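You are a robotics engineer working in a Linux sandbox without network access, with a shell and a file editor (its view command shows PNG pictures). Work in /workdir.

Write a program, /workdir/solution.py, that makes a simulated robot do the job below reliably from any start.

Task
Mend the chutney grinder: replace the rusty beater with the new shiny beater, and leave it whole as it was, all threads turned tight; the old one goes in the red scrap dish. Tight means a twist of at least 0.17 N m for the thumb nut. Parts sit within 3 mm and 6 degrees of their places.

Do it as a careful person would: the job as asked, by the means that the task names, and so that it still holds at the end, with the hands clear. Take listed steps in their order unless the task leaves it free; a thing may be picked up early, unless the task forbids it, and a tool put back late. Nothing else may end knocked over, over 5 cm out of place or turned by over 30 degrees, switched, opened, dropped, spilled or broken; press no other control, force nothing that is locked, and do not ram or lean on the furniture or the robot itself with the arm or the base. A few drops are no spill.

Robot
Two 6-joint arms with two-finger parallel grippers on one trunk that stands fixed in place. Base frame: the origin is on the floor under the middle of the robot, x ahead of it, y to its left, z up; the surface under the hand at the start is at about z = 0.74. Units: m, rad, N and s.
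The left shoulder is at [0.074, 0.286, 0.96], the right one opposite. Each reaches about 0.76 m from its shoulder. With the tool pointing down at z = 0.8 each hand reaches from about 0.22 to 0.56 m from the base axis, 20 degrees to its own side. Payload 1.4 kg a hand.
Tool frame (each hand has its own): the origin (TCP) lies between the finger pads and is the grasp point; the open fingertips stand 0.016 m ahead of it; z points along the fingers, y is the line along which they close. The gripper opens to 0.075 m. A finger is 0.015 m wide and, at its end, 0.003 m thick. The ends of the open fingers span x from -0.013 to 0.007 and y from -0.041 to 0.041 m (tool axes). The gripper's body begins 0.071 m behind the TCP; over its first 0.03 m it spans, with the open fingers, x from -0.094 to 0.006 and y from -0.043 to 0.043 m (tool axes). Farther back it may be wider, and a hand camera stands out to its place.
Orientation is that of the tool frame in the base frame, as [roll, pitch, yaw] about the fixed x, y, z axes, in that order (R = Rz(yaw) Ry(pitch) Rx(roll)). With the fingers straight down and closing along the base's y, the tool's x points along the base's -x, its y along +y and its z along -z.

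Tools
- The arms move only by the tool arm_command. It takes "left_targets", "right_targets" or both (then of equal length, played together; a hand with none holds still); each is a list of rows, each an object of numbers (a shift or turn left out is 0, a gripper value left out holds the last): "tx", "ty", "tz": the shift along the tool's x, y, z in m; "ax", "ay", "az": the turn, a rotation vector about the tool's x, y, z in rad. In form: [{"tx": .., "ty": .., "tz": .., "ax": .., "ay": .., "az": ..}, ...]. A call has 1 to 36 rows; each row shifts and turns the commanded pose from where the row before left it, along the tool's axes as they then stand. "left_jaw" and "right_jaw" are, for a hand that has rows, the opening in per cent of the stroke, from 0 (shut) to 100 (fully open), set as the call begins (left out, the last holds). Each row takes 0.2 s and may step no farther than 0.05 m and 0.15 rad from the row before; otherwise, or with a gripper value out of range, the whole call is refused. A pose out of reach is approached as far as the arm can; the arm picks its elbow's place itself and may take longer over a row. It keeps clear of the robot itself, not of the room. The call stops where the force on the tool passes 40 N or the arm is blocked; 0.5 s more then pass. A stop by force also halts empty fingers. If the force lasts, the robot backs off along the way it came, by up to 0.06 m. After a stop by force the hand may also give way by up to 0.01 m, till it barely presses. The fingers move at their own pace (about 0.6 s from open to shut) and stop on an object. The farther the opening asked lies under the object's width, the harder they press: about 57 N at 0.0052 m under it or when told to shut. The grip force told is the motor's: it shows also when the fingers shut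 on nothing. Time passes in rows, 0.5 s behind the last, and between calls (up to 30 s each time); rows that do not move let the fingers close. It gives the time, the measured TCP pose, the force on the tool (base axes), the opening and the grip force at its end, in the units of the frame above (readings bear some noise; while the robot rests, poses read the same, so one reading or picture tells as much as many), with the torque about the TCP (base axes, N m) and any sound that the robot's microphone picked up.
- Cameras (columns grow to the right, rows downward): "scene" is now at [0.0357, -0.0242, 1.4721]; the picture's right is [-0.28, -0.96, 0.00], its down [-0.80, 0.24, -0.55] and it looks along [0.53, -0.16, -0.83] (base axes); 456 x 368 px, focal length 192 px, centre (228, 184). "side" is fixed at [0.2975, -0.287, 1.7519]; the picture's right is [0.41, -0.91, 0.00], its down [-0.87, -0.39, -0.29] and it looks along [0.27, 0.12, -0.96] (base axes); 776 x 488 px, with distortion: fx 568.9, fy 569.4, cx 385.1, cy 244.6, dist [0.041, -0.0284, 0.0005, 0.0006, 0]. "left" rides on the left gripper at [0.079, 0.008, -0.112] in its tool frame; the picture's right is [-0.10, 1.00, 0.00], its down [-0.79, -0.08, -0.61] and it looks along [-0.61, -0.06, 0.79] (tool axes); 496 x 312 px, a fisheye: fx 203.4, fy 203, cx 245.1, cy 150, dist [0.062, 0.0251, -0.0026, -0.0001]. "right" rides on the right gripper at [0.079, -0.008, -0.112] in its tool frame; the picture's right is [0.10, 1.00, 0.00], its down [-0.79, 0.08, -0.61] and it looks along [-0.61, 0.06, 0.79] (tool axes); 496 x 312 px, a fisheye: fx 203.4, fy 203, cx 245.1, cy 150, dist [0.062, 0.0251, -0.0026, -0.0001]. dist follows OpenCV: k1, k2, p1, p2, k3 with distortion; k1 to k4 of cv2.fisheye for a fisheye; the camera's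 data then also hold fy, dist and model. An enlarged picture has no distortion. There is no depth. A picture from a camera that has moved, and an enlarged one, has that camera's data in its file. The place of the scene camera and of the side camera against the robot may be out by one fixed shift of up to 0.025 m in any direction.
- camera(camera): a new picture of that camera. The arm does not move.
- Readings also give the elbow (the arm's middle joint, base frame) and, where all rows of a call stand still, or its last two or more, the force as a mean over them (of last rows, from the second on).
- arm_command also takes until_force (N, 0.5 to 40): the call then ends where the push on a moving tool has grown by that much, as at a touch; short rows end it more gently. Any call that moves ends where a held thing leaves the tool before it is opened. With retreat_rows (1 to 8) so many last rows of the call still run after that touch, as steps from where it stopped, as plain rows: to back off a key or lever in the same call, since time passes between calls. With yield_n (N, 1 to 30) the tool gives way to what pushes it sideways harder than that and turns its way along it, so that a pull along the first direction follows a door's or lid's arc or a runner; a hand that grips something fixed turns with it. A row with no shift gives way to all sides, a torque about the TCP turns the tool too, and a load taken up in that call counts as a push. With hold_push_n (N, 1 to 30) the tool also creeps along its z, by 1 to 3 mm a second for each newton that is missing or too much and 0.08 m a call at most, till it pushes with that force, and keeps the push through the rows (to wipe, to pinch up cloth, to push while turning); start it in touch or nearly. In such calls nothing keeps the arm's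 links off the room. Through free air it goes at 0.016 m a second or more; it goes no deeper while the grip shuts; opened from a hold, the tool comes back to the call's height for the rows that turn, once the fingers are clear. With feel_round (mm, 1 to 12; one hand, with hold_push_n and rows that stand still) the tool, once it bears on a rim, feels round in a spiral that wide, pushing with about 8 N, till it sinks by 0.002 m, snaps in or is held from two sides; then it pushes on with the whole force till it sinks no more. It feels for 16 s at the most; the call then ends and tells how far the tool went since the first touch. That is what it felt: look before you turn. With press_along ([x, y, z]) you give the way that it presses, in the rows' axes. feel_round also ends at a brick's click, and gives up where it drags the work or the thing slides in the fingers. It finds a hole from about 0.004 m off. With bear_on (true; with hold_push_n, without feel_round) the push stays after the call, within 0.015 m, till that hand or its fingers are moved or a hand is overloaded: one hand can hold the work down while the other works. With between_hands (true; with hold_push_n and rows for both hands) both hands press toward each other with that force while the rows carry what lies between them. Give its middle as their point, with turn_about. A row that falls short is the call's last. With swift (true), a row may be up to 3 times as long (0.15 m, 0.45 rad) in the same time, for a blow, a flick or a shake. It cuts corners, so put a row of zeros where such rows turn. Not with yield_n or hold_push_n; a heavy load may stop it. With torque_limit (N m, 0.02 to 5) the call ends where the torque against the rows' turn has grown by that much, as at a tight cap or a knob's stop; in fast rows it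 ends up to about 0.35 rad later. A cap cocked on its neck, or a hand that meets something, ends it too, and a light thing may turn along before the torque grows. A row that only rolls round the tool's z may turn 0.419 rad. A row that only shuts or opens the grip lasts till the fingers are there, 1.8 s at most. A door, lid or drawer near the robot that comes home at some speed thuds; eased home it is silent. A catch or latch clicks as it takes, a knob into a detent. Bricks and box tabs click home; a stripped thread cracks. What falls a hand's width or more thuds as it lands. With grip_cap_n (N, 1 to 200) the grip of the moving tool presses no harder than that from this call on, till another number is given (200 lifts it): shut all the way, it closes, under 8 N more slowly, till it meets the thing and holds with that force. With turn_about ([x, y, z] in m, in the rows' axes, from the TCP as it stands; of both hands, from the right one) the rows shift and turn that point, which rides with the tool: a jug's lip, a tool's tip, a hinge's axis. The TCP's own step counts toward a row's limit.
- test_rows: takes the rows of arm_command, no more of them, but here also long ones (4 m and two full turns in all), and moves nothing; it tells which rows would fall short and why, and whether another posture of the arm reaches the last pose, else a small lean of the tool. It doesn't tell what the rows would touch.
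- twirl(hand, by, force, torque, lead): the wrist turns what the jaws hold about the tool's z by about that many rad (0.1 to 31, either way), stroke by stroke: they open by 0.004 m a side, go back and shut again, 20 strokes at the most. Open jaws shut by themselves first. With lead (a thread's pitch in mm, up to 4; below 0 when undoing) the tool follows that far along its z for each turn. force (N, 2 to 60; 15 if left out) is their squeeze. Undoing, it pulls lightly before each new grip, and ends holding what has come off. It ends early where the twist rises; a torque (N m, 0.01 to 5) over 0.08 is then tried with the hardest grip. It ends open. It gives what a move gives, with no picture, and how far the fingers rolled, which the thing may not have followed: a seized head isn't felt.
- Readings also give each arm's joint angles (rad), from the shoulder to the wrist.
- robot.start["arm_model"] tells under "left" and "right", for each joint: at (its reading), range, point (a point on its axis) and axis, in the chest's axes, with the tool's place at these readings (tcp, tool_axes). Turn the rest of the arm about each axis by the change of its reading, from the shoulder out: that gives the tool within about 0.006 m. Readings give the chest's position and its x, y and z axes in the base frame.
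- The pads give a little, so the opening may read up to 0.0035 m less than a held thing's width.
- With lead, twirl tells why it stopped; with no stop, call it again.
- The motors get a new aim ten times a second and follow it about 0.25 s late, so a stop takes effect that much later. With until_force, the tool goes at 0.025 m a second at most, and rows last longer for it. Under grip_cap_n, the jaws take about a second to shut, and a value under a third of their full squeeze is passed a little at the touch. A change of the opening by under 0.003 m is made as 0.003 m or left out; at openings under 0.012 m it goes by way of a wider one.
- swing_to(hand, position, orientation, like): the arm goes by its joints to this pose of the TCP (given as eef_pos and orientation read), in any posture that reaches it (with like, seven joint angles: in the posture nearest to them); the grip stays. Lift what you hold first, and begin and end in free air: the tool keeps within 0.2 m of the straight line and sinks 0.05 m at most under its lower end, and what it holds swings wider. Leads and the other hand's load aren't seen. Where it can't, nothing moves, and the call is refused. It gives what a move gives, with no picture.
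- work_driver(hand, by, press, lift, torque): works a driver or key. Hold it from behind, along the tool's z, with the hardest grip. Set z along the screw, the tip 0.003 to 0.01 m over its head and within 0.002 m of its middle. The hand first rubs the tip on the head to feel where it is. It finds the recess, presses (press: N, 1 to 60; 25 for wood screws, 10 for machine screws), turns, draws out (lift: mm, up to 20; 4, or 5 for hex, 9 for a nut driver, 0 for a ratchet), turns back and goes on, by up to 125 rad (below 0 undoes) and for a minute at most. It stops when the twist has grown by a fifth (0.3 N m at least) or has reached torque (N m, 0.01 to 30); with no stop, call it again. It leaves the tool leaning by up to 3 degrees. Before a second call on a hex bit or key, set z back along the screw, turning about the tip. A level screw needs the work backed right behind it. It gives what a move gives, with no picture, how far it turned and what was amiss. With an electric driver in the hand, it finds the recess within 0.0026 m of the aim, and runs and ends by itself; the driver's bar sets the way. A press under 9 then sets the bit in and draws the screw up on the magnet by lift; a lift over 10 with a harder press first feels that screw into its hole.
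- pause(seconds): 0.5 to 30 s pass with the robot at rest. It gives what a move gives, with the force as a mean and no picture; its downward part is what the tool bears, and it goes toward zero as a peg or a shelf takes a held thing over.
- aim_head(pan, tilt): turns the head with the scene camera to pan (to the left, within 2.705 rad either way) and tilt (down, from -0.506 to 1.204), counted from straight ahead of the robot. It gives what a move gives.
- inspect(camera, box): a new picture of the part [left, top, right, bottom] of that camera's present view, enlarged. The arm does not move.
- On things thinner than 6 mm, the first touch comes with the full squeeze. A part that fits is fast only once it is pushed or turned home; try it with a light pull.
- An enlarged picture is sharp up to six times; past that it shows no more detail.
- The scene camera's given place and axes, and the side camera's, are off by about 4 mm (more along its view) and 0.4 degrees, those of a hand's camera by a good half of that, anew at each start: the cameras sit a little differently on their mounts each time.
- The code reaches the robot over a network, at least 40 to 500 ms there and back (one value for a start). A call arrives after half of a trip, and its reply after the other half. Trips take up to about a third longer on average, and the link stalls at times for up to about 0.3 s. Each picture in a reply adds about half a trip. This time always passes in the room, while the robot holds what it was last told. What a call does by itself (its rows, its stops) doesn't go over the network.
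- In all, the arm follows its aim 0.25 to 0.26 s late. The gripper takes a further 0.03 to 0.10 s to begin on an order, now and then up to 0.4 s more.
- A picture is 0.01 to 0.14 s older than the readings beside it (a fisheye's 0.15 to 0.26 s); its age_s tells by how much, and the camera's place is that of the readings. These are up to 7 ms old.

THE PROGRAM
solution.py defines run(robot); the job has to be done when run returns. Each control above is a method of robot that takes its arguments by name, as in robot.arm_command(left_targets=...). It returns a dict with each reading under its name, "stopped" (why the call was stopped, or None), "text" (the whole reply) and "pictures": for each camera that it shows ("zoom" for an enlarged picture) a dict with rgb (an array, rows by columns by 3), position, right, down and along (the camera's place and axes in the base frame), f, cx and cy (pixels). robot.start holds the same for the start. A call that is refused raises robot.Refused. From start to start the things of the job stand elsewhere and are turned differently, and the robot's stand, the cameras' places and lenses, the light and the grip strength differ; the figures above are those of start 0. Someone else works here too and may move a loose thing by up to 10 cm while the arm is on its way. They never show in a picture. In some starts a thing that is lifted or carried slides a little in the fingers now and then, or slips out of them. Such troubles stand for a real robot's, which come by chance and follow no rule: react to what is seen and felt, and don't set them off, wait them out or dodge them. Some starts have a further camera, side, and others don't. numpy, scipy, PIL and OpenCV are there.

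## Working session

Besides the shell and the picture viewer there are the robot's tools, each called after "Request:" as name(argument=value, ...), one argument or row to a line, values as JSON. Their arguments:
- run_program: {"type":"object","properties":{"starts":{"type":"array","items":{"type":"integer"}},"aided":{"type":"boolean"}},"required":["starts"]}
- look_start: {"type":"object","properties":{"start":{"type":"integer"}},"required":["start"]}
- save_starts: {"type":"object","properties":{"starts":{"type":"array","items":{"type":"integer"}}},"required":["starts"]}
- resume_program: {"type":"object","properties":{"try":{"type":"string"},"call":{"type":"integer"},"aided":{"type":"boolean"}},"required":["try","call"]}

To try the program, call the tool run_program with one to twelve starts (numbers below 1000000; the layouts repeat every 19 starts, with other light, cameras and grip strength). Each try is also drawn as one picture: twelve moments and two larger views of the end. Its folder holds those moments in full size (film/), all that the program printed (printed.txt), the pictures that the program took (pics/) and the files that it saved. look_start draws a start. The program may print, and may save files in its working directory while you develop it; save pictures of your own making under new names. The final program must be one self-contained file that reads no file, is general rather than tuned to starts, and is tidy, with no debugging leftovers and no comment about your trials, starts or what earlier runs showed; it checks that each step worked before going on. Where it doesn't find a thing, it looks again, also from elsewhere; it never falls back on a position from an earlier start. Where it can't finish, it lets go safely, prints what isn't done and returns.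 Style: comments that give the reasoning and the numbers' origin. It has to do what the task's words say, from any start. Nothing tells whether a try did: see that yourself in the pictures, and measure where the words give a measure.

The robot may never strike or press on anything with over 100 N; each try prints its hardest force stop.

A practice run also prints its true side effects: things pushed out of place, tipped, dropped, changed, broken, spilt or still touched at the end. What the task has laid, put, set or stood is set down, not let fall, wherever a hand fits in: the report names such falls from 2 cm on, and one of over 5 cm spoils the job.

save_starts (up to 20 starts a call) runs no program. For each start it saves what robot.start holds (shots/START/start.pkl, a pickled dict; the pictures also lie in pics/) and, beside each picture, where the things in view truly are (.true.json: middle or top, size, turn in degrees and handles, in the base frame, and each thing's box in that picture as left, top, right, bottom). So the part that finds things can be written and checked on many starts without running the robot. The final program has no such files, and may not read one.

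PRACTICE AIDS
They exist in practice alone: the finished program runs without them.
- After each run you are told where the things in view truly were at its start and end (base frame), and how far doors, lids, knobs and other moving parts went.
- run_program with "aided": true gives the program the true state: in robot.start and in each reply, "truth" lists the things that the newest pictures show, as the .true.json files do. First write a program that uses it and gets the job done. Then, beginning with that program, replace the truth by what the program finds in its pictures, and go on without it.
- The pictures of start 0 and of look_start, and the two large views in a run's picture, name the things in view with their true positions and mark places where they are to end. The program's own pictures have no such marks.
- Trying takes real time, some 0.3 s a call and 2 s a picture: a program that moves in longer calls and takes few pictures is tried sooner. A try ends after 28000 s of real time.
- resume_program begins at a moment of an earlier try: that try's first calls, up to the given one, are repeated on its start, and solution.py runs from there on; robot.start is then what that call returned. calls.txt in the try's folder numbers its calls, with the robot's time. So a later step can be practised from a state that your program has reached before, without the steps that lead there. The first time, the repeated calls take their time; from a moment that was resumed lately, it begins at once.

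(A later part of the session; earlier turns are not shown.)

View /tmp/m.png

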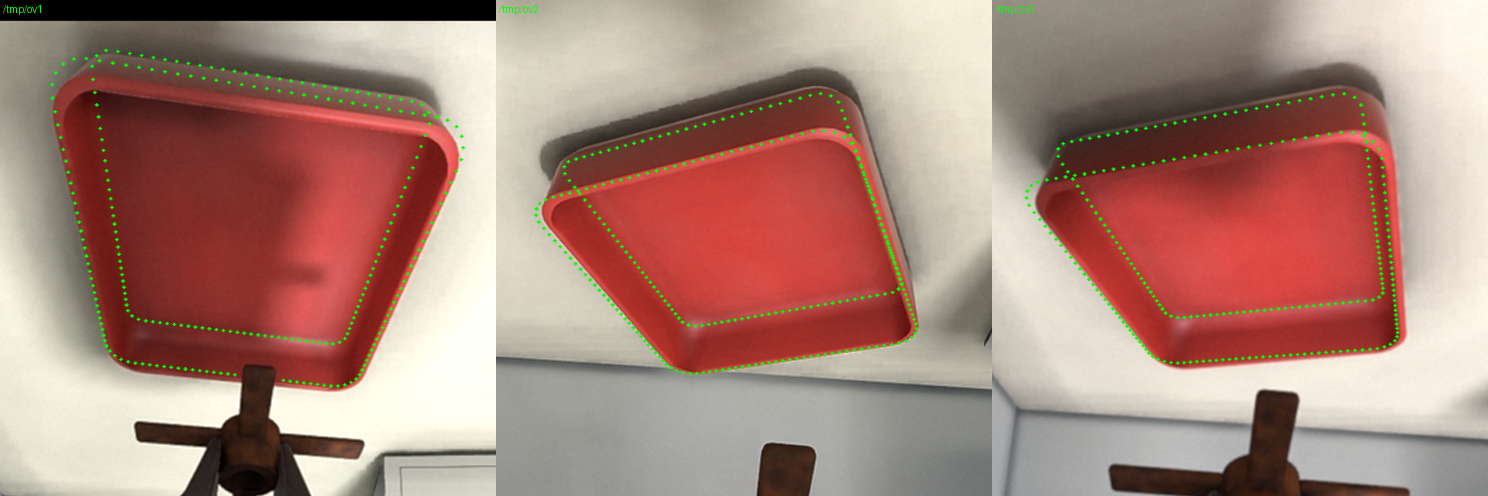

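```bash
cd /workdir && wc -l src/*.py dev/*.py && cat src/p1_geom.py src/p2_calib.py
```

```text
   183 src/p1_geom.py
   195 src/p2_calib.py
   233 src/p3_arm.py
   221 src/p4_sight.py
    74 src/p5_shapes.py
   405 src/p6_bench.py
    37 src/p7_moves.py
   430 src/p8_job.py
   103 dev/base.py
    17 dev/cam.py
    55 dev/devlib.py
    45 dev/devrun.py
    21 dev/e1.py
     7 dev/e10.py
    14 dev/e11.py
    31 dev/e12.py
    10 dev/e2.py
    18 dev/e3.py
    17 dev/e4.py
    15 dev/e5.py
    13 dev/e6.py
    33 dev/e7.py
    18 dev/e8.py
    15 dev/e9.py
    25 dev/fit.py
    34 dev/kin.py
     7 dev/lay.py
  1878 dev/lib.py
    76 dev/mock.py
    14 dev/mont.py
    53 dev/ov.py
    23 dev/reg.py
    80 dev/sfm.py
     3 dev/sub.py
    14 dev/sv.py
    24 dev/top.py
    11 dev/tt.py
     9 dev/vm.py
    28 dev/x1.py
  4489 total
from collections import namedtuple
from itertools import product

import cv2
import numpy as np
from scipy import ndimage
from scipy.linalg import block_diag
from scipy.optimize import least_squares
from scipy.spatial.transform import Rotation

UP = np.array([0.0, 0.0, 1.0])
SIDE = {"left": 1, "right": -1}
TABLE_Z = 0.74


class Failed(Exception):
    """A step could not be done; the text says which."""


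# ---------------------------------------------------------------- geometry

def turn(vector):
    return Rotation.from_rotvec(vector).as_matrix()


def turn_of(matrix):
    return Rotation.from_matrix(matrix).as_rotvec()


def rot_x(a):
    c, s = np.cos(a), np.sin(a)
    return np.array([[1, 0, 0], [0, c, -s], [0, s, c]])


def rot_y(a):
    c, s = np.cos(a), np.sin(a)
    return np.array([[c, 0, s], [0, 1, 0], [-s, 0, c]])


def rot_z(a):
    c, s = np.cos(a), np.sin(a)
    return np.array([[c, -s, 0], [s, c, 0], [0, 0, 1]])


def wrap(a, period=2 * np.pi):
    return (a + period / 2) % period - period / 2


def heading(a):
    return np.array([np.cos(a), np.sin(a), 0.0])


def at_height(p, z):
    return np.array([p[0], p[1], z])


def flat_distance(p, q):
    return float(np.hypot(p[0] - q[0], p[1] - q[1]))


HANGING = np.diag([-1.0, 1.0, -1.0])


def down(yaw, lean=0.0):
    """Fingers down, the hand's camera looking along `yaw`; `lean` swings the fingertips that way."""
    return rot_z(yaw) @ rot_y(-lean) @ HANGING


def yaw_of(R):
    """The yaw of down() that has the same closing line as R."""
    return np.arctan2(-R[0, 1], R[1, 1])


# Link lengths and joint ranges are those of robot.start["arm_model"], with the joints set straight.
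UPPER_ARM, FOREARM, WRIST = 0.264, np.array([0.245, 0.0, 0.06]), np.array([0.0, 0.0, -0.074])
WRIST_TO_TCP = np.array([0.0439, 0.0, 0.1663])
JOINT_LOW = np.array([-2.58, -1.53, 0.035, -1.536, 0.035, -2.059])
JOINT_HIGH = np.array([3.01, 2.059, 3.05, 1.536, 3.10, 2.059])


def shoulder(hand):
    return np.array([0.06, 0.3 * SIDE[hand], 0.96])


def forward(hand, q):
    """Tool pose at the six joint angles q."""
    s = SIDE[hand]
    R = rot_z(-s * q[0])
    p = shoulder(hand) + 0.02 * R[:, 0]
    R = R @ rot_y(q[1])
    p = p + UPPER_ARM * R[:, 2]
    R = R @ rot_y(q[2] - np.pi / 2)
    p = p + R @ FOREARM
    R = R @ rot_y(q[3] - np.pi / 2)
    p = p + R @ WRIST
    R = R @ rot_x(s * (q[4] - np.pi / 2)) @ rot_z(s * q[5]) @ HANGING
    return p + R @ WRIST_TO_TCP, R


def inverse(hand, p, R):
    """Joint angles (elbow up) for a tool pose, or None if the arm is too short."""
    s = SIDE[hand]
    wrist = p - R @ WRIST_TO_TCP - shoulder(hand)
    swing = np.arctan2(wrist[1], wrist[0])
    M = rot_z(-swing) @ R @ HANGING
    pitch = np.arctan2(M[0, 2], M[2, 2])
    side = -np.arcsin(np.clip(M[1, 2], -1, 1))
    roll = np.arctan2(M[1, 0], M[1, 1])
    end = rot_z(-swing) @ wrist - [0.02, 0, 0] - rot_y(pitch) @ WRIST
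    span = np.hypot(end[0], end[2])
    cosine = (UPPER_ARM ** 2 + span ** 2 - FOREARM @ FOREARM) / (2 * UPPER_ARM * span)
    if abs(cosine) > 1:
        return None
    upper = np.arctan2(end[0], end[2]) - np.arccos(cosine)
    fore = end - UPPER_ARM * np.array([np.sin(upper), 0, np.cos(upper)])
    fore = np.arctan2(FOREARM[2], FOREARM[0]) - np.arctan2(fore[2], fore[0])
    return np.array([-s * swing, upper, fore - upper + np.pi / 2, pitch - fore + np.pi / 2,
                     np.pi / 2 + s * side, s * roll])


# ---------------------------------------------------------------- pictures

class View:
    """A picture with its lens and its camera's pose (the columns of R: right, down, along)."""

    def __init__(self, picture):
        self.rgb = np.ascontiguousarray(picture["rgb"])
        self.f = np.array([picture["f"], picture.get("fy", picture["f"])], float)
        self.c = np.array([picture["cx"], picture["cy"]], float)
        self.k = np.array(picture["dist"], float) if picture.get("model") == "fisheye" else None
        u, _, v = np.linalg.svd(np.array([picture[a] for a in ("right", "down", "along")], float).T)
        self.p, self.R = np.array(picture["position"], float), u @ v
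        self.size = np.array(self.rgb.shape[1::-1])
        self.fields = {}    # edge fields, by their blur

    def project(self, points):
        """Picture coordinates, counted from the corner of the first pixel."""
        x = (np.asarray(points, float) - self.p) @ self.R
        if self.k is None:
            return self.c + self.f * x[..., :2] / np.maximum(x[..., 2:], 1e-6)
        r = np.maximum(np.hypot(x[..., 0], x[..., 1]), 1e-9)
        angle = np.minimum(np.arctan2(r, x[..., 2]), 1.6)
        angle = angle * np.polyval([*self.k[::-1], 1], angle ** 2)
        return self.c + self.f * x[..., :2] * (angle / r)[..., None]

    def bearings(self, pixels):
        """Unit rays in the camera's own axes."""
        x = (np.asarray(pixels, float) - self.c) / self.f
        r = np.maximum(np.hypot(x[..., 0], x[..., 1]), 1e-9)
        if self.k is None:
            angle = np.arctan(r)
        else:
            angle = r.copy()
            for _ in range(8):
                slope = np.polyval([*(self.k * [3, 5, 7, 9])[::-1], 1], angle ** 2)
                angle = angle - (angle * np.polyval([*self.k[::-1], 1], angle ** 2) - r) / slope
        return np.concatenate([x * (np.sin(angle) / r)[..., None], np.cos(angle)[..., None]], -1)

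    def on_level(self, pixels, z):
        """Where the rays through these pixels meet the level z."""
        rays = self.bearings(pixels) @ self.R.T
        return self.p + rays * ((z - self.p[2]) / rays[..., 2])[..., None]

    def shows(self, points, pixels):
        """Which of the points, projected to these pixels, are in the picture and not behind the hand."""
        sight = points - self.p
        shown = np.all((pixels > 3) & (pixels < self.size - 3), axis=-1)
        shown &= sight @ self.R[:, 2] > 0.45 * np.linalg.norm(sight, axis=-1)     # the fisheye's circle
        p, R = self.tool
        for solid in self.covers:
            shown[shown] = ~blocked((self.p - p) @ R, (points[shown] - p) @ R, solid)
        return shown

    def sample(self, image, pixels):
        """Values of an image of this view's size at picture coordinates (any array shape)."""
        flat = (pixels.reshape(-1, 2) - 0.5).astype(np.float32)
        padded = np.zeros((len(flat) // 1000 * 1000 + 1000, 2), np.float32)     # remap wants short rows
        padded[:len(flat)] = flat
        values = cv2.remap(image, padded.reshape(-1, 1000, 2), None, cv2.INTER_LINEAR,
                           borderMode=cv2.BORDER_REPLICATE)
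        return values.reshape(len(padded), -1)[:len(flat)].reshape(pixels.shape[:-1] + image.shape[2:])


# ---------------------------------------------------------------- the arm's own errors

class ArmErrors:
    """What lies between the motors' readings and the true hand.

    The readings are out by a constant angle at each joint, which tilts the hand by several
    degrees, and the camera sits a little off its stated mount. Both show in how the room moves
    through the hand's pictures, so they are fitted to corner points seen from a dozen poses.
    """

    def __init__(self, hand, tool, view):
        self.hand = hand
        p, R = tool
        self.mount = (R.T @ (view.p - p), R.T @ view.R)
        self.x = np.zeros(12)       # six joint offsets, the camera's shift, the camera's turn
        self.tilt, self.shift = np.eye(3), np.zeros(3)      # bring the arm's frame onto the base frame

    def joints_of(self, view):
        R = view.R @ self.mount[1].T
        return inverse(self.hand, view.p - R @ self.mount[0], R)

    def camera_in_tool(self, x=None):
        x = self.x if x is None else x
        return self.mount[0] + x[6:9], turn(x[9:12]) @ self.mount[1]

    def camera(self, q, x):
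        p, R = self.tool(q, x)
        place, axes = self.camera_in_tool(x)
        return p + R @ place, R @ axes

    def tool(self, q, x=None):
        p, R = forward(self.hand, q + (self.x if x is None else x)[:6])
        return self.tilt @ p + self.shift, self.tilt @ R

    def joints_for(self, p, R):
        q = inverse(self.hand, (p - self.shift) @ self.tilt, self.tilt.T @ R)
        return None if q is None else q - self.x[:6]

    def level(self, point, normal):
        """Turns and lifts the frame so that the plane through the point becomes the table."""
        righting = turn(np.cross(normal, UP))
        self.tilt, self.shift = righting @ self.tilt, righting @ (self.shift - point) + at_height(point, TABLE_Z)

    def place(self, view):
        """Puts a view of this hand's camera where the camera truly was."""
        if not hasattr(view, "q"):
            view.q = self.joints_of(view)
        view.p, view.R = self.camera(view.q, self.x)
        view.tool = self.tool(view.q)
        return view

    # Expected sizes: the first joint's offset only turns the whole frame and is left alone; the
    # camera's mount is good to about 2.5 mm and 0.25 degrees; the gears' play is near 0.12 degrees.
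    SPREAD = np.array([1e-5, 0.015, 0.015, 0.1, 0.1, 0.1] + [0.0025] * 3 + [0.004] * 3)
    PLAY = 0.002

    def fit(self, views):
        """Fits the errors; returns the number of sightings that agree with the fit."""
        for view in views:
            self.place(view)
        points = [corner_points(view) for view in views]
        pairs = match_points(points)
        if len(pairs) < 200:
            return 0
        rays = np.concatenate([view.bearings(p[0]) for view, p in zip(views, points)])
        owner = np.concatenate([np.full(len(p[0]), i) for i, p in enumerate(points)])
        pairs = pairs[self._fit_pairs(views, rays, owner, pairs)]
        used, track = link_tracks(pairs, owner)
        if len(used) < 200:
            return 0
        agreeing = self._adjust(views, rays[used], owner[used], track)
        # The errors are smallest at the fingertips in the middle of the work space, so the fitted
        # frame is moved to agree with the readings there.
        q = inverse(self.hand, np.array([0.38, 0.15 * SIDE[self.hand], 0.87]), down(-0.4 * SIDE[self.hand]))
        self.shift = forward(self.hand, q)[0] - forward(self.hand, q + self.x[:6])[0]
        for view in views:
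            self.place(view)
        return agreeing

    def _fit_pairs(self, views, rays, owner, pairs):
        """First fit: two rays to one point lie in one plane with the line between the cameras."""
        i, j = owner[pairs[:, 0]], owner[pairs[:, 1]]

        def misfit(offsets):
            poses = [self.camera(view.q, np.r_[0, offsets, np.zeros(6)]) for view in views]
            places, axes = np.array([p for p, _ in poses]), np.array([R for _, R in poses])
            d = np.einsum("nij,nj->ni", axes[owner], rays)
            line = places[j] - places[i]
            line /= np.linalg.norm(line, axis=1, keepdims=True) + 1e-9
            return np.einsum("ni,ni->n", np.cross(d[pairs[:, 0]], d[pairs[:, 1]]), line)

        offsets = np.zeros(5)
        for scale in (0.04, 0.012, 0.004):
            offsets = least_squares(lambda o: np.r_[misfit(o), 0.02 * o / self.SPREAD[1:6]], offsets,
                                    loss="cauchy", f_scale=scale, x_scale=0.01, max_nfev=15).x
        self.x = np.r_[0, offsets, np.zeros(6)]
        return np.abs(misfit(offsets)) < 0.012

    def _adjust(self, views, rays, owner, track):
        """Bundle adjustment of the errors, each picture's play and the points (Gauss-Newton)."""
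        n, m = len(views), track.max() + 1
        spread = np.r_[self.SPREAD, np.full(6 * n, self.PLAY)]
        x = np.r_[self.x, np.zeros(6 * n)]
        points = None
        for scale in (0.01, 0.007, 0.005, 0.003, 0.002, 0.002, 0.0015, 0.0015, 0.0015, 0.0015):
            places, axes, slopes = np.zeros((n, 3)), np.zeros((n, 3, 3)), np.zeros((n, 6, len(x)))
            for i, view in enumerate(views):
                q = view.q + x[12 + 6 * i:18 + 6 * i]
                places[i], axes[i] = self.camera(q, x[:12])
                for k in range(12):
                    p, R = self.camera(q, x[:12] + 1e-6 * np.eye(12)[k])
                    slopes[i, :, k] = np.r_[turn_of(R @ axes[i].T), p - places[i]] / 1e-6
                slopes[i, :, 12 + 6 * i:18 + 6 * i] = slopes[i, :, :6]
            d = np.einsum("nij,nj->ni", axes[owner], rays)
            if points is None:
                across = np.eye(3) - d[:, :, None] * d[:, None, :]
                sums = sum_by(track, np.einsum("nij,nj->ni", across, places[owner]), m)
                points = np.linalg.solve(sum_by(track, across, m) + 1e-9 * np.eye(3), sums[..., None])[..., 0]
            sight = points[track] - places[owner]
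            length = np.linalg.norm(sight, axis=1)
            sight /= length[:, None]
            error = np.linalg.norm(sight - d, axis=1)
            weight = 1 / np.sqrt(1 + (error / scale) ** 2) / 0.0015 * (error < 6 * scale) * (length > 0.1)
            by_point = (np.eye(3) - sight[:, :, None] * sight[:, None, :]) / length[:, None, None]
            by_pose = np.concatenate([np.cross(d[:, None, :], -np.eye(3)), -by_point], 2)
            by_x = by_pose @ slopes[owner] * weight[:, None, None]
            by_point *= weight[:, None, None]
            misfit = (sight - d) * weight[:, None]
            # The points are eliminated first (Schur complement), which leaves a small dense system.
            to_point = by_point.transpose(0, 2, 1)
            inverse_pp = np.linalg.inv(sum_by(track, to_point @ by_point, m) + 4 * np.eye(3))
            mixed = sum_by(track, to_point @ by_x, m)
            pull = sum_by(track, np.einsum("nij,nj->ni", to_point, misfit), m)
            flat, reduced = by_x.reshape(-1, len(x)), (inverse_pp @ mixed).reshape(-1, len(x))
            normal = flat.T @ flat - mixed.reshape(-1, len(x)).T @ reduced + np.diag(spread ** -2.0)
            step = -np.linalg.solve(normal, flat.T @ misfit.ravel() - reduced.T @ pull.ravel() + x / spread ** 2)
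            x += step
            points -= np.einsum("nij,nj->ni", inverse_pp, pull + mixed @ step)
        self.x = x[:12]
        self.debug = dict(play=x[12:].reshape(n, 6), sd=np.sqrt(np.diag(np.linalg.inv(normal)))[:12], err=np.median(error), cnt=np.bincount(owner[error < 0.004], minlength=n), points=points)  # DEV
        return int((error < 0.004).sum())


def sum_by(index, values, count):
    total = np.zeros((count,) + values.shape[1:])
    np.add.at(total, index, values)
    return total


def corner_points(view):
    grey = cv2.cvtColor(view.rgb, cv2.COLOR_RGB2GRAY)
    grey = np.clip(grey * (170 / max(np.percentile(grey, 90), 20)), 0, 255).astype(np.uint8)
    grey = cv2.resize(grey, None, fx=1.5, fy=1.5, interpolation=cv2.INTER_CUBIC)
    sift = cv2.SIFT_create(1500, contrastThreshold=0.015, enable_precise_upscale=True)
    keys, looks = sift.detectAndCompute(grey, None)
    if looks is None:
        return np.zeros((0, 2)), np.zeros((0, 128), np.float32)
    small = np.array([k.size < 14 for k in keys])       # large blobs are placed too vaguely
    pixels = (np.array([k.pt for k in keys]) + 0.5) / 1.5
    return pixels[small], np.sqrt(looks / (looks.sum(1, keepdims=True) + 1e-6))[small]


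def match_points(points):
    """Pairs of point numbers (counted through all pictures) that look alike and like no other."""
    first = np.cumsum([0] + [len(p[0]) for p in points])
    pairs = [np.zeros((0, 2), int)]
    for i, (pixels_i, looks_i) in enumerate(points):
        for j, (pixels_j, looks_j) in enumerate(points[:i]):
            if min(len(pixels_i), len(pixels_j)) < 10:
                continue
            likeness = looks_i @ looks_j.T
            a = np.arange(len(likeness))
            b = likeness.argmax(1)
            good = likeness.argmax(0)[b] == a
            best = likeness[a, b]
            likeness[a, b] = 0
            good &= 1 - best < 0.6 * (1 - likeness.max(1))
            good &= np.linalg.norm(pixels_i - pixels_j[b], axis=1) > 3      # the gripper rides along
            pairs.append(np.stack([first[i] + a[good], first[j] + b[good]], 1))
    return np.concatenate(pairs)


def link_tracks(pairs, owner):
    """Chains pairs into tracks of three or more sightings, at most one from each picture."""
    label = np.arange(len(owner))
    while np.any(label[pairs[:, 0]] != label[pairs[:, 1]]):
        low = label[pairs].min(1)
        np.minimum.at(label, pairs[:, 0], low)
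        np.minimum.at(label, pairs[:, 1], low)
    size = np.bincount(label, minlength=len(owner))
    pictures = np.bincount(np.unique(np.stack([label, owner], 1), axis=0)[:, 0], minlength=len(owner))
    used = np.nonzero((size[label] >= 3) & (size[label] == pictures[label]))[0]
    return used, np.unique(label[used], return_inverse=True)[1]
```

```bash
cd /workdir && cat src/p3_arm.py src/p4_sight.py
```

```text
# ---------------------------------------------------------------- moving an arm

STILL = {"tx": 0.0}


def read_pose(reply, hand):
    return (np.array(reply[hand + "_eef_pos"], float),
            Rotation.from_euler("xyz", reply[hand + "_orientation"]).as_matrix())


def between(a, b, share):
    return a[0] + share * (b[0] - a[0]), a[1] @ turn(share * turn_of(a[1].T @ b[1]))


def pieces(a, b, step, angle):
    return int(max(1, np.ceil(np.linalg.norm(b[0] - a[0]) / step),
                   np.ceil(np.linalg.norm(turn_of(a[1].T @ b[1])) / angle)))


def rows_between(a, b):
    """Rows for arm_command from pose a to pose b, inside its limits of 0.05 m and 0.15 rad a row."""
    n = pieces(a, b, 0.048, 0.145)
    rows = []
    for i in range(n):
        (p0, R0), (p1, R1) = between(a, b, i / n), between(a, b, (i + 1) / n)
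        values = np.r_[R0.T @ (p1 - p0), turn_of(R0.T @ R1)]
        rows.append(dict(zip(("tx", "ty", "tz", "ax", "ay", "az"), map(float, values))))
    return rows


class Arm:
    """One arm, driven in true coordinates. p and R are its aim; pose() tells where it has got to."""

    def __init__(self, robot, hand):
        self.robot, self.hand, self.side = robot, hand, SIDE[hand]
        self.reply, self.steady = robot.start, True
        self.lens = View(robot.start["pictures"][hand])
        self.errors = ArmErrors(hand, read_pose(robot.start, hand), self.lens)
        self.aim_here()

    # ------------------------------------------------------------ readings

    def pose(self):
        raw = read_pose(self.reply, self.hand)
        q = inverse(self.hand, *raw)
        if q is None:       # only noise can put a reading beyond the stretched arm
            q = self.joint_angles()
        return self.errors.tool(q)

    def joint_angles(self):
        """As read; the third of the seven is not a joint of this arm."""
        return np.array(self.reply[self.hand + "_joint angles"])[[0, 1, 3, 4, 5, 6]]

    def aim_here(self):
        """After a stop the hand's aim is where it stands; the robot is told so before the next move."""
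        self.p, self.R = self.pose()
        self.unsure = True

    @property
    def width(self):
        return self.reply[self.hand + "_width"]

    @property
    def force(self):
        return np.array(self.reply.get(self.hand + "_mean force", self.reply[self.hand + "_ft_force"]))

    @property
    def torque(self):
        return np.array(self.reply[self.hand + "_torque"])

    def margin(self, p, R):
        """How far the nearest joint stays from its stop at this pose (rad); negative if out of reach."""
        q = self.errors.joints_for(np.asarray(p, float), R)
        if q is None:
            return -1.0
        # The stops hold for the readings and for the true angles alike. The elbow is straight at
        # 0.24 rad; under 0.5 rad the arm wanders by centimetres and friction reads as a large force.
        both = np.array([q, q + self.errors.x[:6]])
        return float(min((both - JOINT_LOW).min(), (JOINT_HIGH - both).min(), both[:, 2].min() - 0.5))

    @property
    def heard(self):
        return " ".join(line for line in self.reply["text"].splitlines() if line.startswith("heard"))

    def azimuth(self, p):
        base = shoulder(self.hand)
        return np.arctan2(p[1] - base[1], p[0] - base[0])

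    # ------------------------------------------------------------ motion

    def _send(self, rows, jaw=None, **options):
        if jaw is not None:
            options[self.hand + "_jaw"] = float(np.clip(jaw / 0.075 * 100, 0, 100))
        self.steady = rows[-1] is STILL
        for first in range(0, len(rows), 36):
            self.reply = self.robot.arm_command(**{self.hand + "_targets": rows[first:first + 36]}, **options)
            log_call(self, rows[first:first + 36], options)  # DEV
            if self.reply["stopped"] or "out of reach" in self.reply["text"]:
                self.aim_here()
                return False
        return True

    def _rows_through(self, joint_path):
        rows = []
        for q in joint_path:
            p, R = forward(self.hand, q)
            command = (p + self.trim, R)
            rows += rows_between(self.command, command)
            self.command = command
        return rows

    def _joints(self, p, R):
        q = self.errors.joints_for(p, R)
        if q is None or min((q - JOINT_LOW).min(), (JOINT_HIGH - q).min()) < -0.01:
            raise Failed(f"the {self.hand} hand can't reach {np.round(p, 3)}")
        return np.clip(q, JOINT_LOW + 0.002, JOINT_HIGH - 0.002)

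    def line(self, start, goal, step=0.025, angle=0.12):
        """Poses along the straight way; the last joint's roll is spread evenly and never passes its stop."""
        joints = [self.errors.joints_for(*pose) for pose in (start, goal)]
        rolls = np.array([(self.joint_angles() if q is None else q)[5] * self.side for q in joints])
        bare = [(p, R @ rot_z(roll)) for (p, R), roll in zip((start, goal), rolls)]
        n = max(pieces(start, goal, step, angle), int(abs(rolls[1] - rolls[0]) / 0.14))
        poses = [between(*bare, share) + (share,) for share in np.arange(1, n + 1) / n]
        return [(p, R @ rot_z(-np.interp(share, (0, 1), rolls))) for p, R, share in poses]

    def follow(self, poses, wait=0, rest=0, **options):
        """Moves the aim through the poses, between still rows; False if the call was stopped on the way."""
        if self.unsure:
            self.reset()
        if flat_distance(self.p, poses[-1][0]) > 0.01:
            self.trim = np.zeros(3)
        path = [self._joints(*pose) for pose in poses]
        self.p, self.R = poses[-1]
        return self._send([STILL] * wait + self._rows_through(path) + [STILL] * rest, **options)

    def move(self, p=None, R=None, step=0.025, angle=0.12, **options):
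        goal = (self.p if p is None else np.array(p, float), self.R if R is None else R)
        return self.follow(self.line((self.p, self.R), goal, step, angle), **options)

    def swing(self, p, R, rest=0, **options):
        """Move by the joints, for free air: unlike a straight line, it can't run into a joint's stop."""
        if self.unsure:
            self.reset()
        p = np.array(p, float)
        a, b = inverse(self.hand, *self.command), self._joints(p, R)
        if a is None:
            a = self.joint_angles()
        n = max(pieces((self.p, self.R), (p, R), 0.03, 0.13), int(np.abs(b - a).max() / 0.13) + 1)
        self.p, self.R, self.trim = p, R, np.zeros(3)
        return self._send(self._rows_through([a + (b - a) * (i + 1) / n for i in range(n)]) + [STILL] * rest,
                          **options)

    def reset(self):
        """Gives the robot the aim afresh, as a pose: rows only add to an aim that it keeps to itself."""
        q = self.errors.joints_for(self.p, self.R)
        self.command = forward(self.hand, np.clip(self.joint_angles() if q is None else q, JOINT_LOW, JOINT_HIGH))
        self.trim, self.unsure = np.zeros(3), False
        try:
            self.reply = self.robot.swing_to(
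                hand=self.hand, position=self.command[0].tolist(), like=self.reply[self.hand + "_joint angles"],
                orientation=Rotation.from_matrix(self.command[1]).as_euler("xyz").tolist())
        except self.robot.Refused as refusal:
            dbg("   refused", refusal)  # DEV
            self.command = read_pose(self.reply, self.hand)
        log_call(self, [1], {"swing": 1})  # DEV

    def settle(self, within=0.0006, tries=4, upright=True):
        """Friction leaves the hand up to 3 mm off its aim; in free air, nudges it the rest of the way."""
        for _ in range(tries):
            miss = (self.p - self.pose()[0]) * [1, 1, upright]
            if np.linalg.norm(miss) < within:
                return
            self.trim = np.clip(self.trim + 0.75 * miss, -0.005, 0.005)
            if not self.move(rest=1):
                return

    def grip(self, opening, **options):
        self._send([STILL] * 3, jaw=opening, **options)
        return self.width

    # ------------------------------------------------------------ looking

    def covers(self):
        """The solids, in the tool's axes, that hide part of the camera's view."""
        return gripper_solids(self.width)

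    def lens_at(self, p, R):
        """The camera as it would stand at this tool pose."""
        place, axes = self.errors.camera_in_tool()
        self.lens.p, self.lens.R, self.lens.tool, self.lens.covers = p + R @ place, R @ axes, (p, R), self.covers()
        return self.lens

    def look(self, at=None, radius=0.0):
        """A picture from the hand's camera: the whole view, or enlarged round a point."""
        if not self.steady:     # the picture is 0.2 s older than its pose, and the arm trails by 0.25 s
            self._send([STILL])
        if at is None:
            reply = self.robot.camera(camera=self.hand)
        else:
            lens = self.lens_at(*self.pose())
            # A box under 84 px would be enlarged more than the six times that are sharp.
            half = np.clip(radius * lens.f[0] / np.linalg.norm(at - lens.p), 42, 150)
            middle = np.clip(lens.project(at), half, lens.size - half)
            box = [int(v) for v in np.r_[middle - half, middle + half]]
            reply = self.robot.inspect(camera=self.hand, box=box)
        view = self.errors.place(View(reply["pictures"][self.hand if at is None else "zoom"]))
        view.covers = self.covers()
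        log_view(self, view, reply.get("truth"))  # DEV
        return view

    # Poses for fitting the arm's errors: distance and bearing (toward the robot's middle) from the
    # arm's base, height, and the hand's yaw (from that bearing), lean and sideways tilt. Between them
    # they turn every joint well; all keep 0.06 m over the jar's lid and look at the table.
    SURVEY = [(0.24, 0.05, 0.99, 0.0, 0.0, 0.0), (0.40, 0.05, 0.97, -0.5, 0.35, 0.0),
              (0.44, 0.15, 0.96, 0.5, 0.3, -0.3), (0.38, 0.10, 0.96, 1.4, 0.0, -0.2),
              (0.22, 0.30, 0.96, 0.9, -0.2, 0.0), (0.25, 0.70, 0.97, 0.1, 0.0, 0.35),
              (0.38, 0.75, 0.96, 0.4, 0.15, 0.0), (0.42, 0.60, 0.96, -0.5, 0.3, 0.3),
              (0.38, 0.65, 0.96, -1.5, 0.0, 0.2), (0.24, 0.75, 0.96, -1.1, -0.25, 0.0),
              (0.30, 0.40, 1.02, -0.4, 0.3, -0.35), (0.33, 0.35, 0.96, 0.0, 0.0, 0.0)]

    def survey(self):
        """Pictures of the table from all the survey poses."""
        views = []
        for distance, bearing, z, yaw, lean, tilt in self.SURVEY:
            bearing *= -self.side
            p = at_height(shoulder(self.hand) + distance * heading(bearing), z)
            R = down(bearing - self.side * yaw, lean) @ rot_x(self.side * tilt)
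            if self.margin(p, R) > 0 and self.swing(p, R, rest=2):
                views.append(self.look())
        return views


# ---------------------------------------------------------------- finding things by their edges

def blocked(eye, points, solid):
    """Whether a convex solid (rows of normal and offset, normal . x <= offset) hides each point."""
    start = solid[:, 3] - solid[:, :3] @ eye
    closing = (points - eye) @ solid[:, :3].T
    share = start / np.where(np.abs(closing) < 1e-12, 1e-12, closing)
    enters = np.where(closing < 0, share, 0).max(-1)
    leaves = np.where(closing >= 0, share, 1).min(-1)
    return enters < leaves


def gripper_solids(opening):
    """The gripper's body and fingers in the tool's axes, about 1 mm larger than they are.

    A finger is a wedge, straight on the camera's side and flaring at 45 degrees on the far side;
    it thickens slowly at first, then fast.
    """
    gap = opening / 2
    solids = [[[0, 0, 1, -0.065], [1, 0, 0, 0.01], [-1, 0, 0, 0.07], [0, 1, 0, 0.048], [0, -1, 0, 0.048]]]
    for s in (1, -1):
        wedge = [[0, 0, 1, 0.0165], [1, 0, 0, 0.0065], [-1, 0, 1, 0.021], [0, -s, 0, 0.0003 - gap]]
        solids += [wedge + [[0, s, 0.2, gap + 0.0072]], wedge + [[0, s, 0.52, gap + 0.004], [0, s, 0, gap + 0.027]]]
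    return [np.array(solid) for solid in solids]


def edge_field(image, blur):
    """Edges as complex numbers of twice their normal's angle, about 1 on a clean edge of any contrast."""
    image = cv2.GaussianBlur(np.log(image + 25.0, dtype=np.float32), (0, 0), blur)
    slope = (cv2.Sobel(image, -1, 1, 0, scale=0.125) + 1j * cv2.Sobel(image, -1, 0, 1, scale=0.125)) * blur
    energy = (np.abs(slope) ** 2).sum(-1)
    # Dividing by the energy round about keeps each edge's peak and plays down busy reflections;
    # 0.015 is about the slope that the cameras' grain makes.
    return (slope ** 2).sum(-1) / (0.5 * energy + cv2.GaussianBlur(energy, (0, 0), 2.5 * blur) + 0.015 ** 2)


class Sheet:
    """A level piece of the room, as pictures look when they are laid flat on it (rows y, columns x)."""

    def __init__(self, low, high, step):
        self.step = step
        self.x, self.y = (np.arange(a, b + step / 2, step) for a, b in zip(low[:2], high[:2]))

    def points(self, z):
        return np.stack(np.broadcast_arrays(self.x[None, :], self.y[:, None], z), -1)

    def lay(self, view, z):
        """The picture on the level z, and where it shows that level."""
        points = self.points(z)
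        pixels = view.project(points)
        shown = view.shows(points, pixels)
        distance = np.linalg.norm(points[shown] - view.p, axis=-1).mean() if shown.any() else 1.0
        blur = max(0.35 * self.step * view.f[0] / distance, 0.4)
        return view.sample(cv2.GaussianBlur(view.rgb.astype(np.float32), (0, 0), blur), pixels), shown

    def edges(self, views, z):
        """The views' mean edge field on the level z; near views count most."""
        total, weights = 0, 0
        for view in views:
            image, shown = self.lay(view, z)
            sharpness = (view.f[0] * self.step / np.linalg.norm(self.points(z) - view.p, axis=-1)) ** 2
            weight = ndimage.binary_erosion(shown, iterations=2) * np.minimum(sharpness, 2)
            total, weights = total + weight * edge_field(image, 1.0), weights + weight
        return (total / (weights + 0.15 * np.max(weights) + 1e-6)).astype(np.complex64)


class Shape:
    """A thing's edges in its own axes (z up from its foot), and the solids that hide them."""

    def __init__(self, spacing, yaws=1, period=2 * np.pi):
        self.spacing = spacing                          # between edge points
        self.yaws = np.arange(yaws) * period / yaws     # the turns that a search tries
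        self.points, self.tangents, self.on_top = np.zeros((0, 3)), np.zeros((0, 3)), np.zeros(0, bool)
        self.walls, self.solids = [], []

    def path(self, corners, on_top=True):
        """An edge through these corners; on_top marks those seen from every side."""
        corners = np.array(corners, float)
        length = np.r_[0, np.cumsum(np.linalg.norm(np.diff(corners, axis=0), axis=1))]
        count = max(int(length[-1] / self.spacing), 2)
        at = (np.arange(count) + 0.5) * length[-1] / count
        points, ahead = (np.stack([np.interp(s, length, c) for c in corners.T], 1) for s in (at, at + 1e-6))
        self.points = np.r_[self.points, points]
        self.tangents = np.r_[self.tangents, (ahead - points) / 1e-6]
        self.on_top = np.r_[self.on_top, np.full(count, on_top)]
        return self

    def ring(self, radius, z, on_top=True):
        return self.path([radius * heading(a) + z * UP for a in np.linspace(0, 2 * np.pi, 121)], on_top)

    def cylinder(self, radius, low, high):
        """An upright wall: it has two outlines, and hides what is behind it."""
        self.walls.append((radius, low, high))
        sides = [[*heading(a), 0.96 * radius] for a in np.arange(16) * np.pi / 8]
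        self.solids.append(np.array(sides + [[0, 0, 1, high - 0.0003], [0, 0, -1, -low - 0.0003]]))
        return self

    def block(self, low, high):
        self.solids.append(np.c_[np.r_[np.eye(3), -np.eye(3)], np.r_[high, np.negative(low)] - 0.0003])
        return self

    def seen_from(self, eye):
        points, tangents = [self.points], [self.tangents]
        for radius, low, high in self.walls:
            if np.hypot(*eye[:2]) > 1.5 * radius:
                heights = np.arange(low + self.spacing / 2, high, self.spacing)[:, None] * UP
                for s in (1, -1):
                    side = np.arctan2(eye[1], eye[0]) + s * np.arccos(radius / np.hypot(*eye[:2]))
                    points.append(radius * heading(side) + heights)
                    tangents.append(UP + 0 * heights)
        points, tangents = np.concatenate(points), np.concatenate(tangents)
        seen = np.ones(len(points), bool)
        for solid in self.solids:
            seen &= ~blocked(eye, points, solid)
        return points[seen], tangents[seen]


class Sighting:
    """Where a thing is (its foot p and its axes R), with the edge strength found at each point in view."""

    def __init__(self, p, R, strengths=()):
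        self.p, self.R = np.array(p, float), R
        self.fit = np.sum(strengths) / (len(strengths) + 10)        # 0 to about 1
        # Rivals are ranked by what they explain beyond chance (0.3 a point, in a busy patch);
        # by the mean, a pose would gain from turning its faint edges out of sight.
        self.evidence = np.sum(strengths) - 0.3 * len(strengths)

    @property
    def yaw(self):
        return np.arctan2(self.R[1, 0] - self.R[0, 1], self.R[0, 0] + self.R[1, 1])

    @property
    def tilt(self):
        return np.arccos(np.clip(self.R[2, 2], -1, 1))


def edge_profiles(shape, view, p, R, nudge, reach):
    """Across each visible edge point: offsets, the edge strength there, and how the offset grows
    with the pose and with a nudge of the picture (in rad). Offsets count in widths of the blur."""
    points, tangents = shape.seen_from((view.p - p) @ R)
    arms, tangents = points @ R.T, tangents @ R.T
    pixels = view.project(p + arms)
    shown = view.shows(p + arms, pixels)
    arms, tangents, pixels = arms[shown], tangents[shown], pixels[shown]
    by_shift = np.stack([view.project(p + arms + 1e-5 * axis) - pixels for axis in np.eye(3)], -1) / 1e-5
    normal = np.einsum("nij,nj->ni", by_shift, tangents) @ [[0, 1], [-1, 0]]
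    normal /= np.linalg.norm(normal, axis=1, keepdims=True) + 1e-9
    slope = np.einsum("ni,nij->nj", normal, by_shift)
    scale = view.f[0] / np.linalg.norm(p - view.p)
    blur = float(np.clip(np.round(0.3 * shape.spacing * scale) * 0.4, 0.8, 2.0))
    if blur not in view.fields:
        field = edge_field(view.rgb, blur)
        view.fields[blur] = np.stack([field.real, field.imag], -1).astype(np.float32)
    offsets = np.linspace(-1, 1, 41) * (reach * scale + 3 * blur)
    across = (pixels + nudge * view.f)[:, None] + offsets[:, None] * normal[:, None]
    strength = np.maximum((view.sample(view.fields[blur], across) @ [1, 1j] * (normal @ [1, -1j])[:, None] ** 2).real, 0)
    return offsets / blur + 0 * strength, strength, np.c_[slope, np.cross(arms, slope)] / blur, normal * view.f / blur


def refine(shape, views, start, spread, reach):
    """Pulls a sighting onto the edges in the views.

    spread tells how far it may be off (x, y, z, then the three turns); reach is how far round each
    edge point the search goes. Each point is drawn to the edges near it, over a narrowing range.
    The gears' play leaves each picture out by about 0.003 rad, so each may shift by itself too.
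    """
    spread = np.r_[spread, np.full(2 * len(views), 0.003 if len(views) > 1 else 1e-6)]
    p, R, x = start.p, start.R, np.zeros(len(spread))
    for share in (1.0, 0.5, 0.2, 0.0):
        parts = [edge_profiles(shape, view, p, R, x[6 + 2 * i:8 + 2 * i], share * reach) for i, view in enumerate(views)]
        offsets, strength, by_pose, by_nudge = zip(*parts)
        offsets, strength = np.concatenate(offsets), np.concatenate(strength)
        slopes = np.c_[np.concatenate(by_pose), block_diag(*by_nudge)]
        if len(slopes) < 15:
            return Sighting(start.p, start.R)
        step = np.zeros(len(x))
        for narrow in (0.5, 0.5, 0.35, 0.35, 0.25, 0.25):
            width = np.maximum(narrow * offsets[:, -1], 1.0)
            pull = strength ** 3 * np.exp(-0.5 * ((offsets - (slopes @ step)[:, None]) / width[:, None]) ** 2)
            target = (pull * offsets).sum(1) / (pull.sum(1) + 1e-9)
            # Neighbouring points err alike, so each counts for less than its own width would say.
            weight = 0.3 * pull.max(1) / (pull.max(1) + 0.1) / width ** 2
            normal = slopes.T @ (weight[:, None] * slopes) + np.diag(spread ** -2.0)
            step = np.linalg.solve(normal, slopes.T @ (weight * target) - x / spread ** 2)
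        x += step
        p, R = start.p + x[:3], turn(x[3:6]) @ start.R
    near = np.abs(offsets - (slopes @ step)[:, None]) < 0.6
    found = Sighting(p, R, (strength * near).max(1))
    found.nudges = x[6:].reshape(-1, 2)  # DEV
    return found


def best_yaw(shape, views, p):
    """The yaw at which an upright thing at p fits best."""
    def evidence(yaw):
        strength = np.concatenate([edge_profiles(shape, view, p, rot_z(yaw), np.zeros(2), 0)[1] for view in views])
        return Sighting(p, rot_z(yaw), strength[:, 12:29].max(1)).evidence
    return max(shape.yaws, key=evidence)


def search(shape, views, sheet, z, count):
    """The places on the sheet where an upright thing with its foot on the level z fits, the best first."""
    yaws, points, tangents = shape.yaws, shape.points[shape.on_top], shape.tangents[shape.on_top]
    levels = np.rint(points[:, 2] / (1.5 * sheet.step))
    half = int(np.hypot(points[:, 0], points[:, 1]).max() / sheet.step) + 1
    scores = np.zeros((len(yaws), len(sheet.y), len(sheet.x)), np.float32)
    for level in np.unique(levels):
        here = levels == level
        edges = sheet.edges(views, z + points[here, 2].mean())
        for score, yaw in zip(scores, yaws):
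            cells = np.rint((points[here] @ rot_z(yaw).T)[:, 1::-1] / sheet.step).astype(int) + half
            pattern = np.zeros((2 * half + 1, 2 * half + 1), np.complex64)
            np.add.at(pattern, tuple(cells.T), -(tangents[here] @ rot_z(yaw).T @ [1, 1j, 0]) ** 2)
            for part in (np.real, np.imag):
                score += cv2.filter2D(np.ascontiguousarray(part(edges)), -1, np.ascontiguousarray(part(pattern)),
                                      borderType=cv2.BORDER_CONSTANT)
    peaks = np.argwhere(scores == ndimage.maximum_filter(scores, (3, 5, 5), mode=("wrap", "nearest", "nearest")))
    peaks = peaks[np.argsort(-scores[tuple(peaks.T)])[:count]]
    return [Sighting([sheet.x[j], sheet.y[i], z], rot_z(yaws[k])) for k, i, j in peaks]
```

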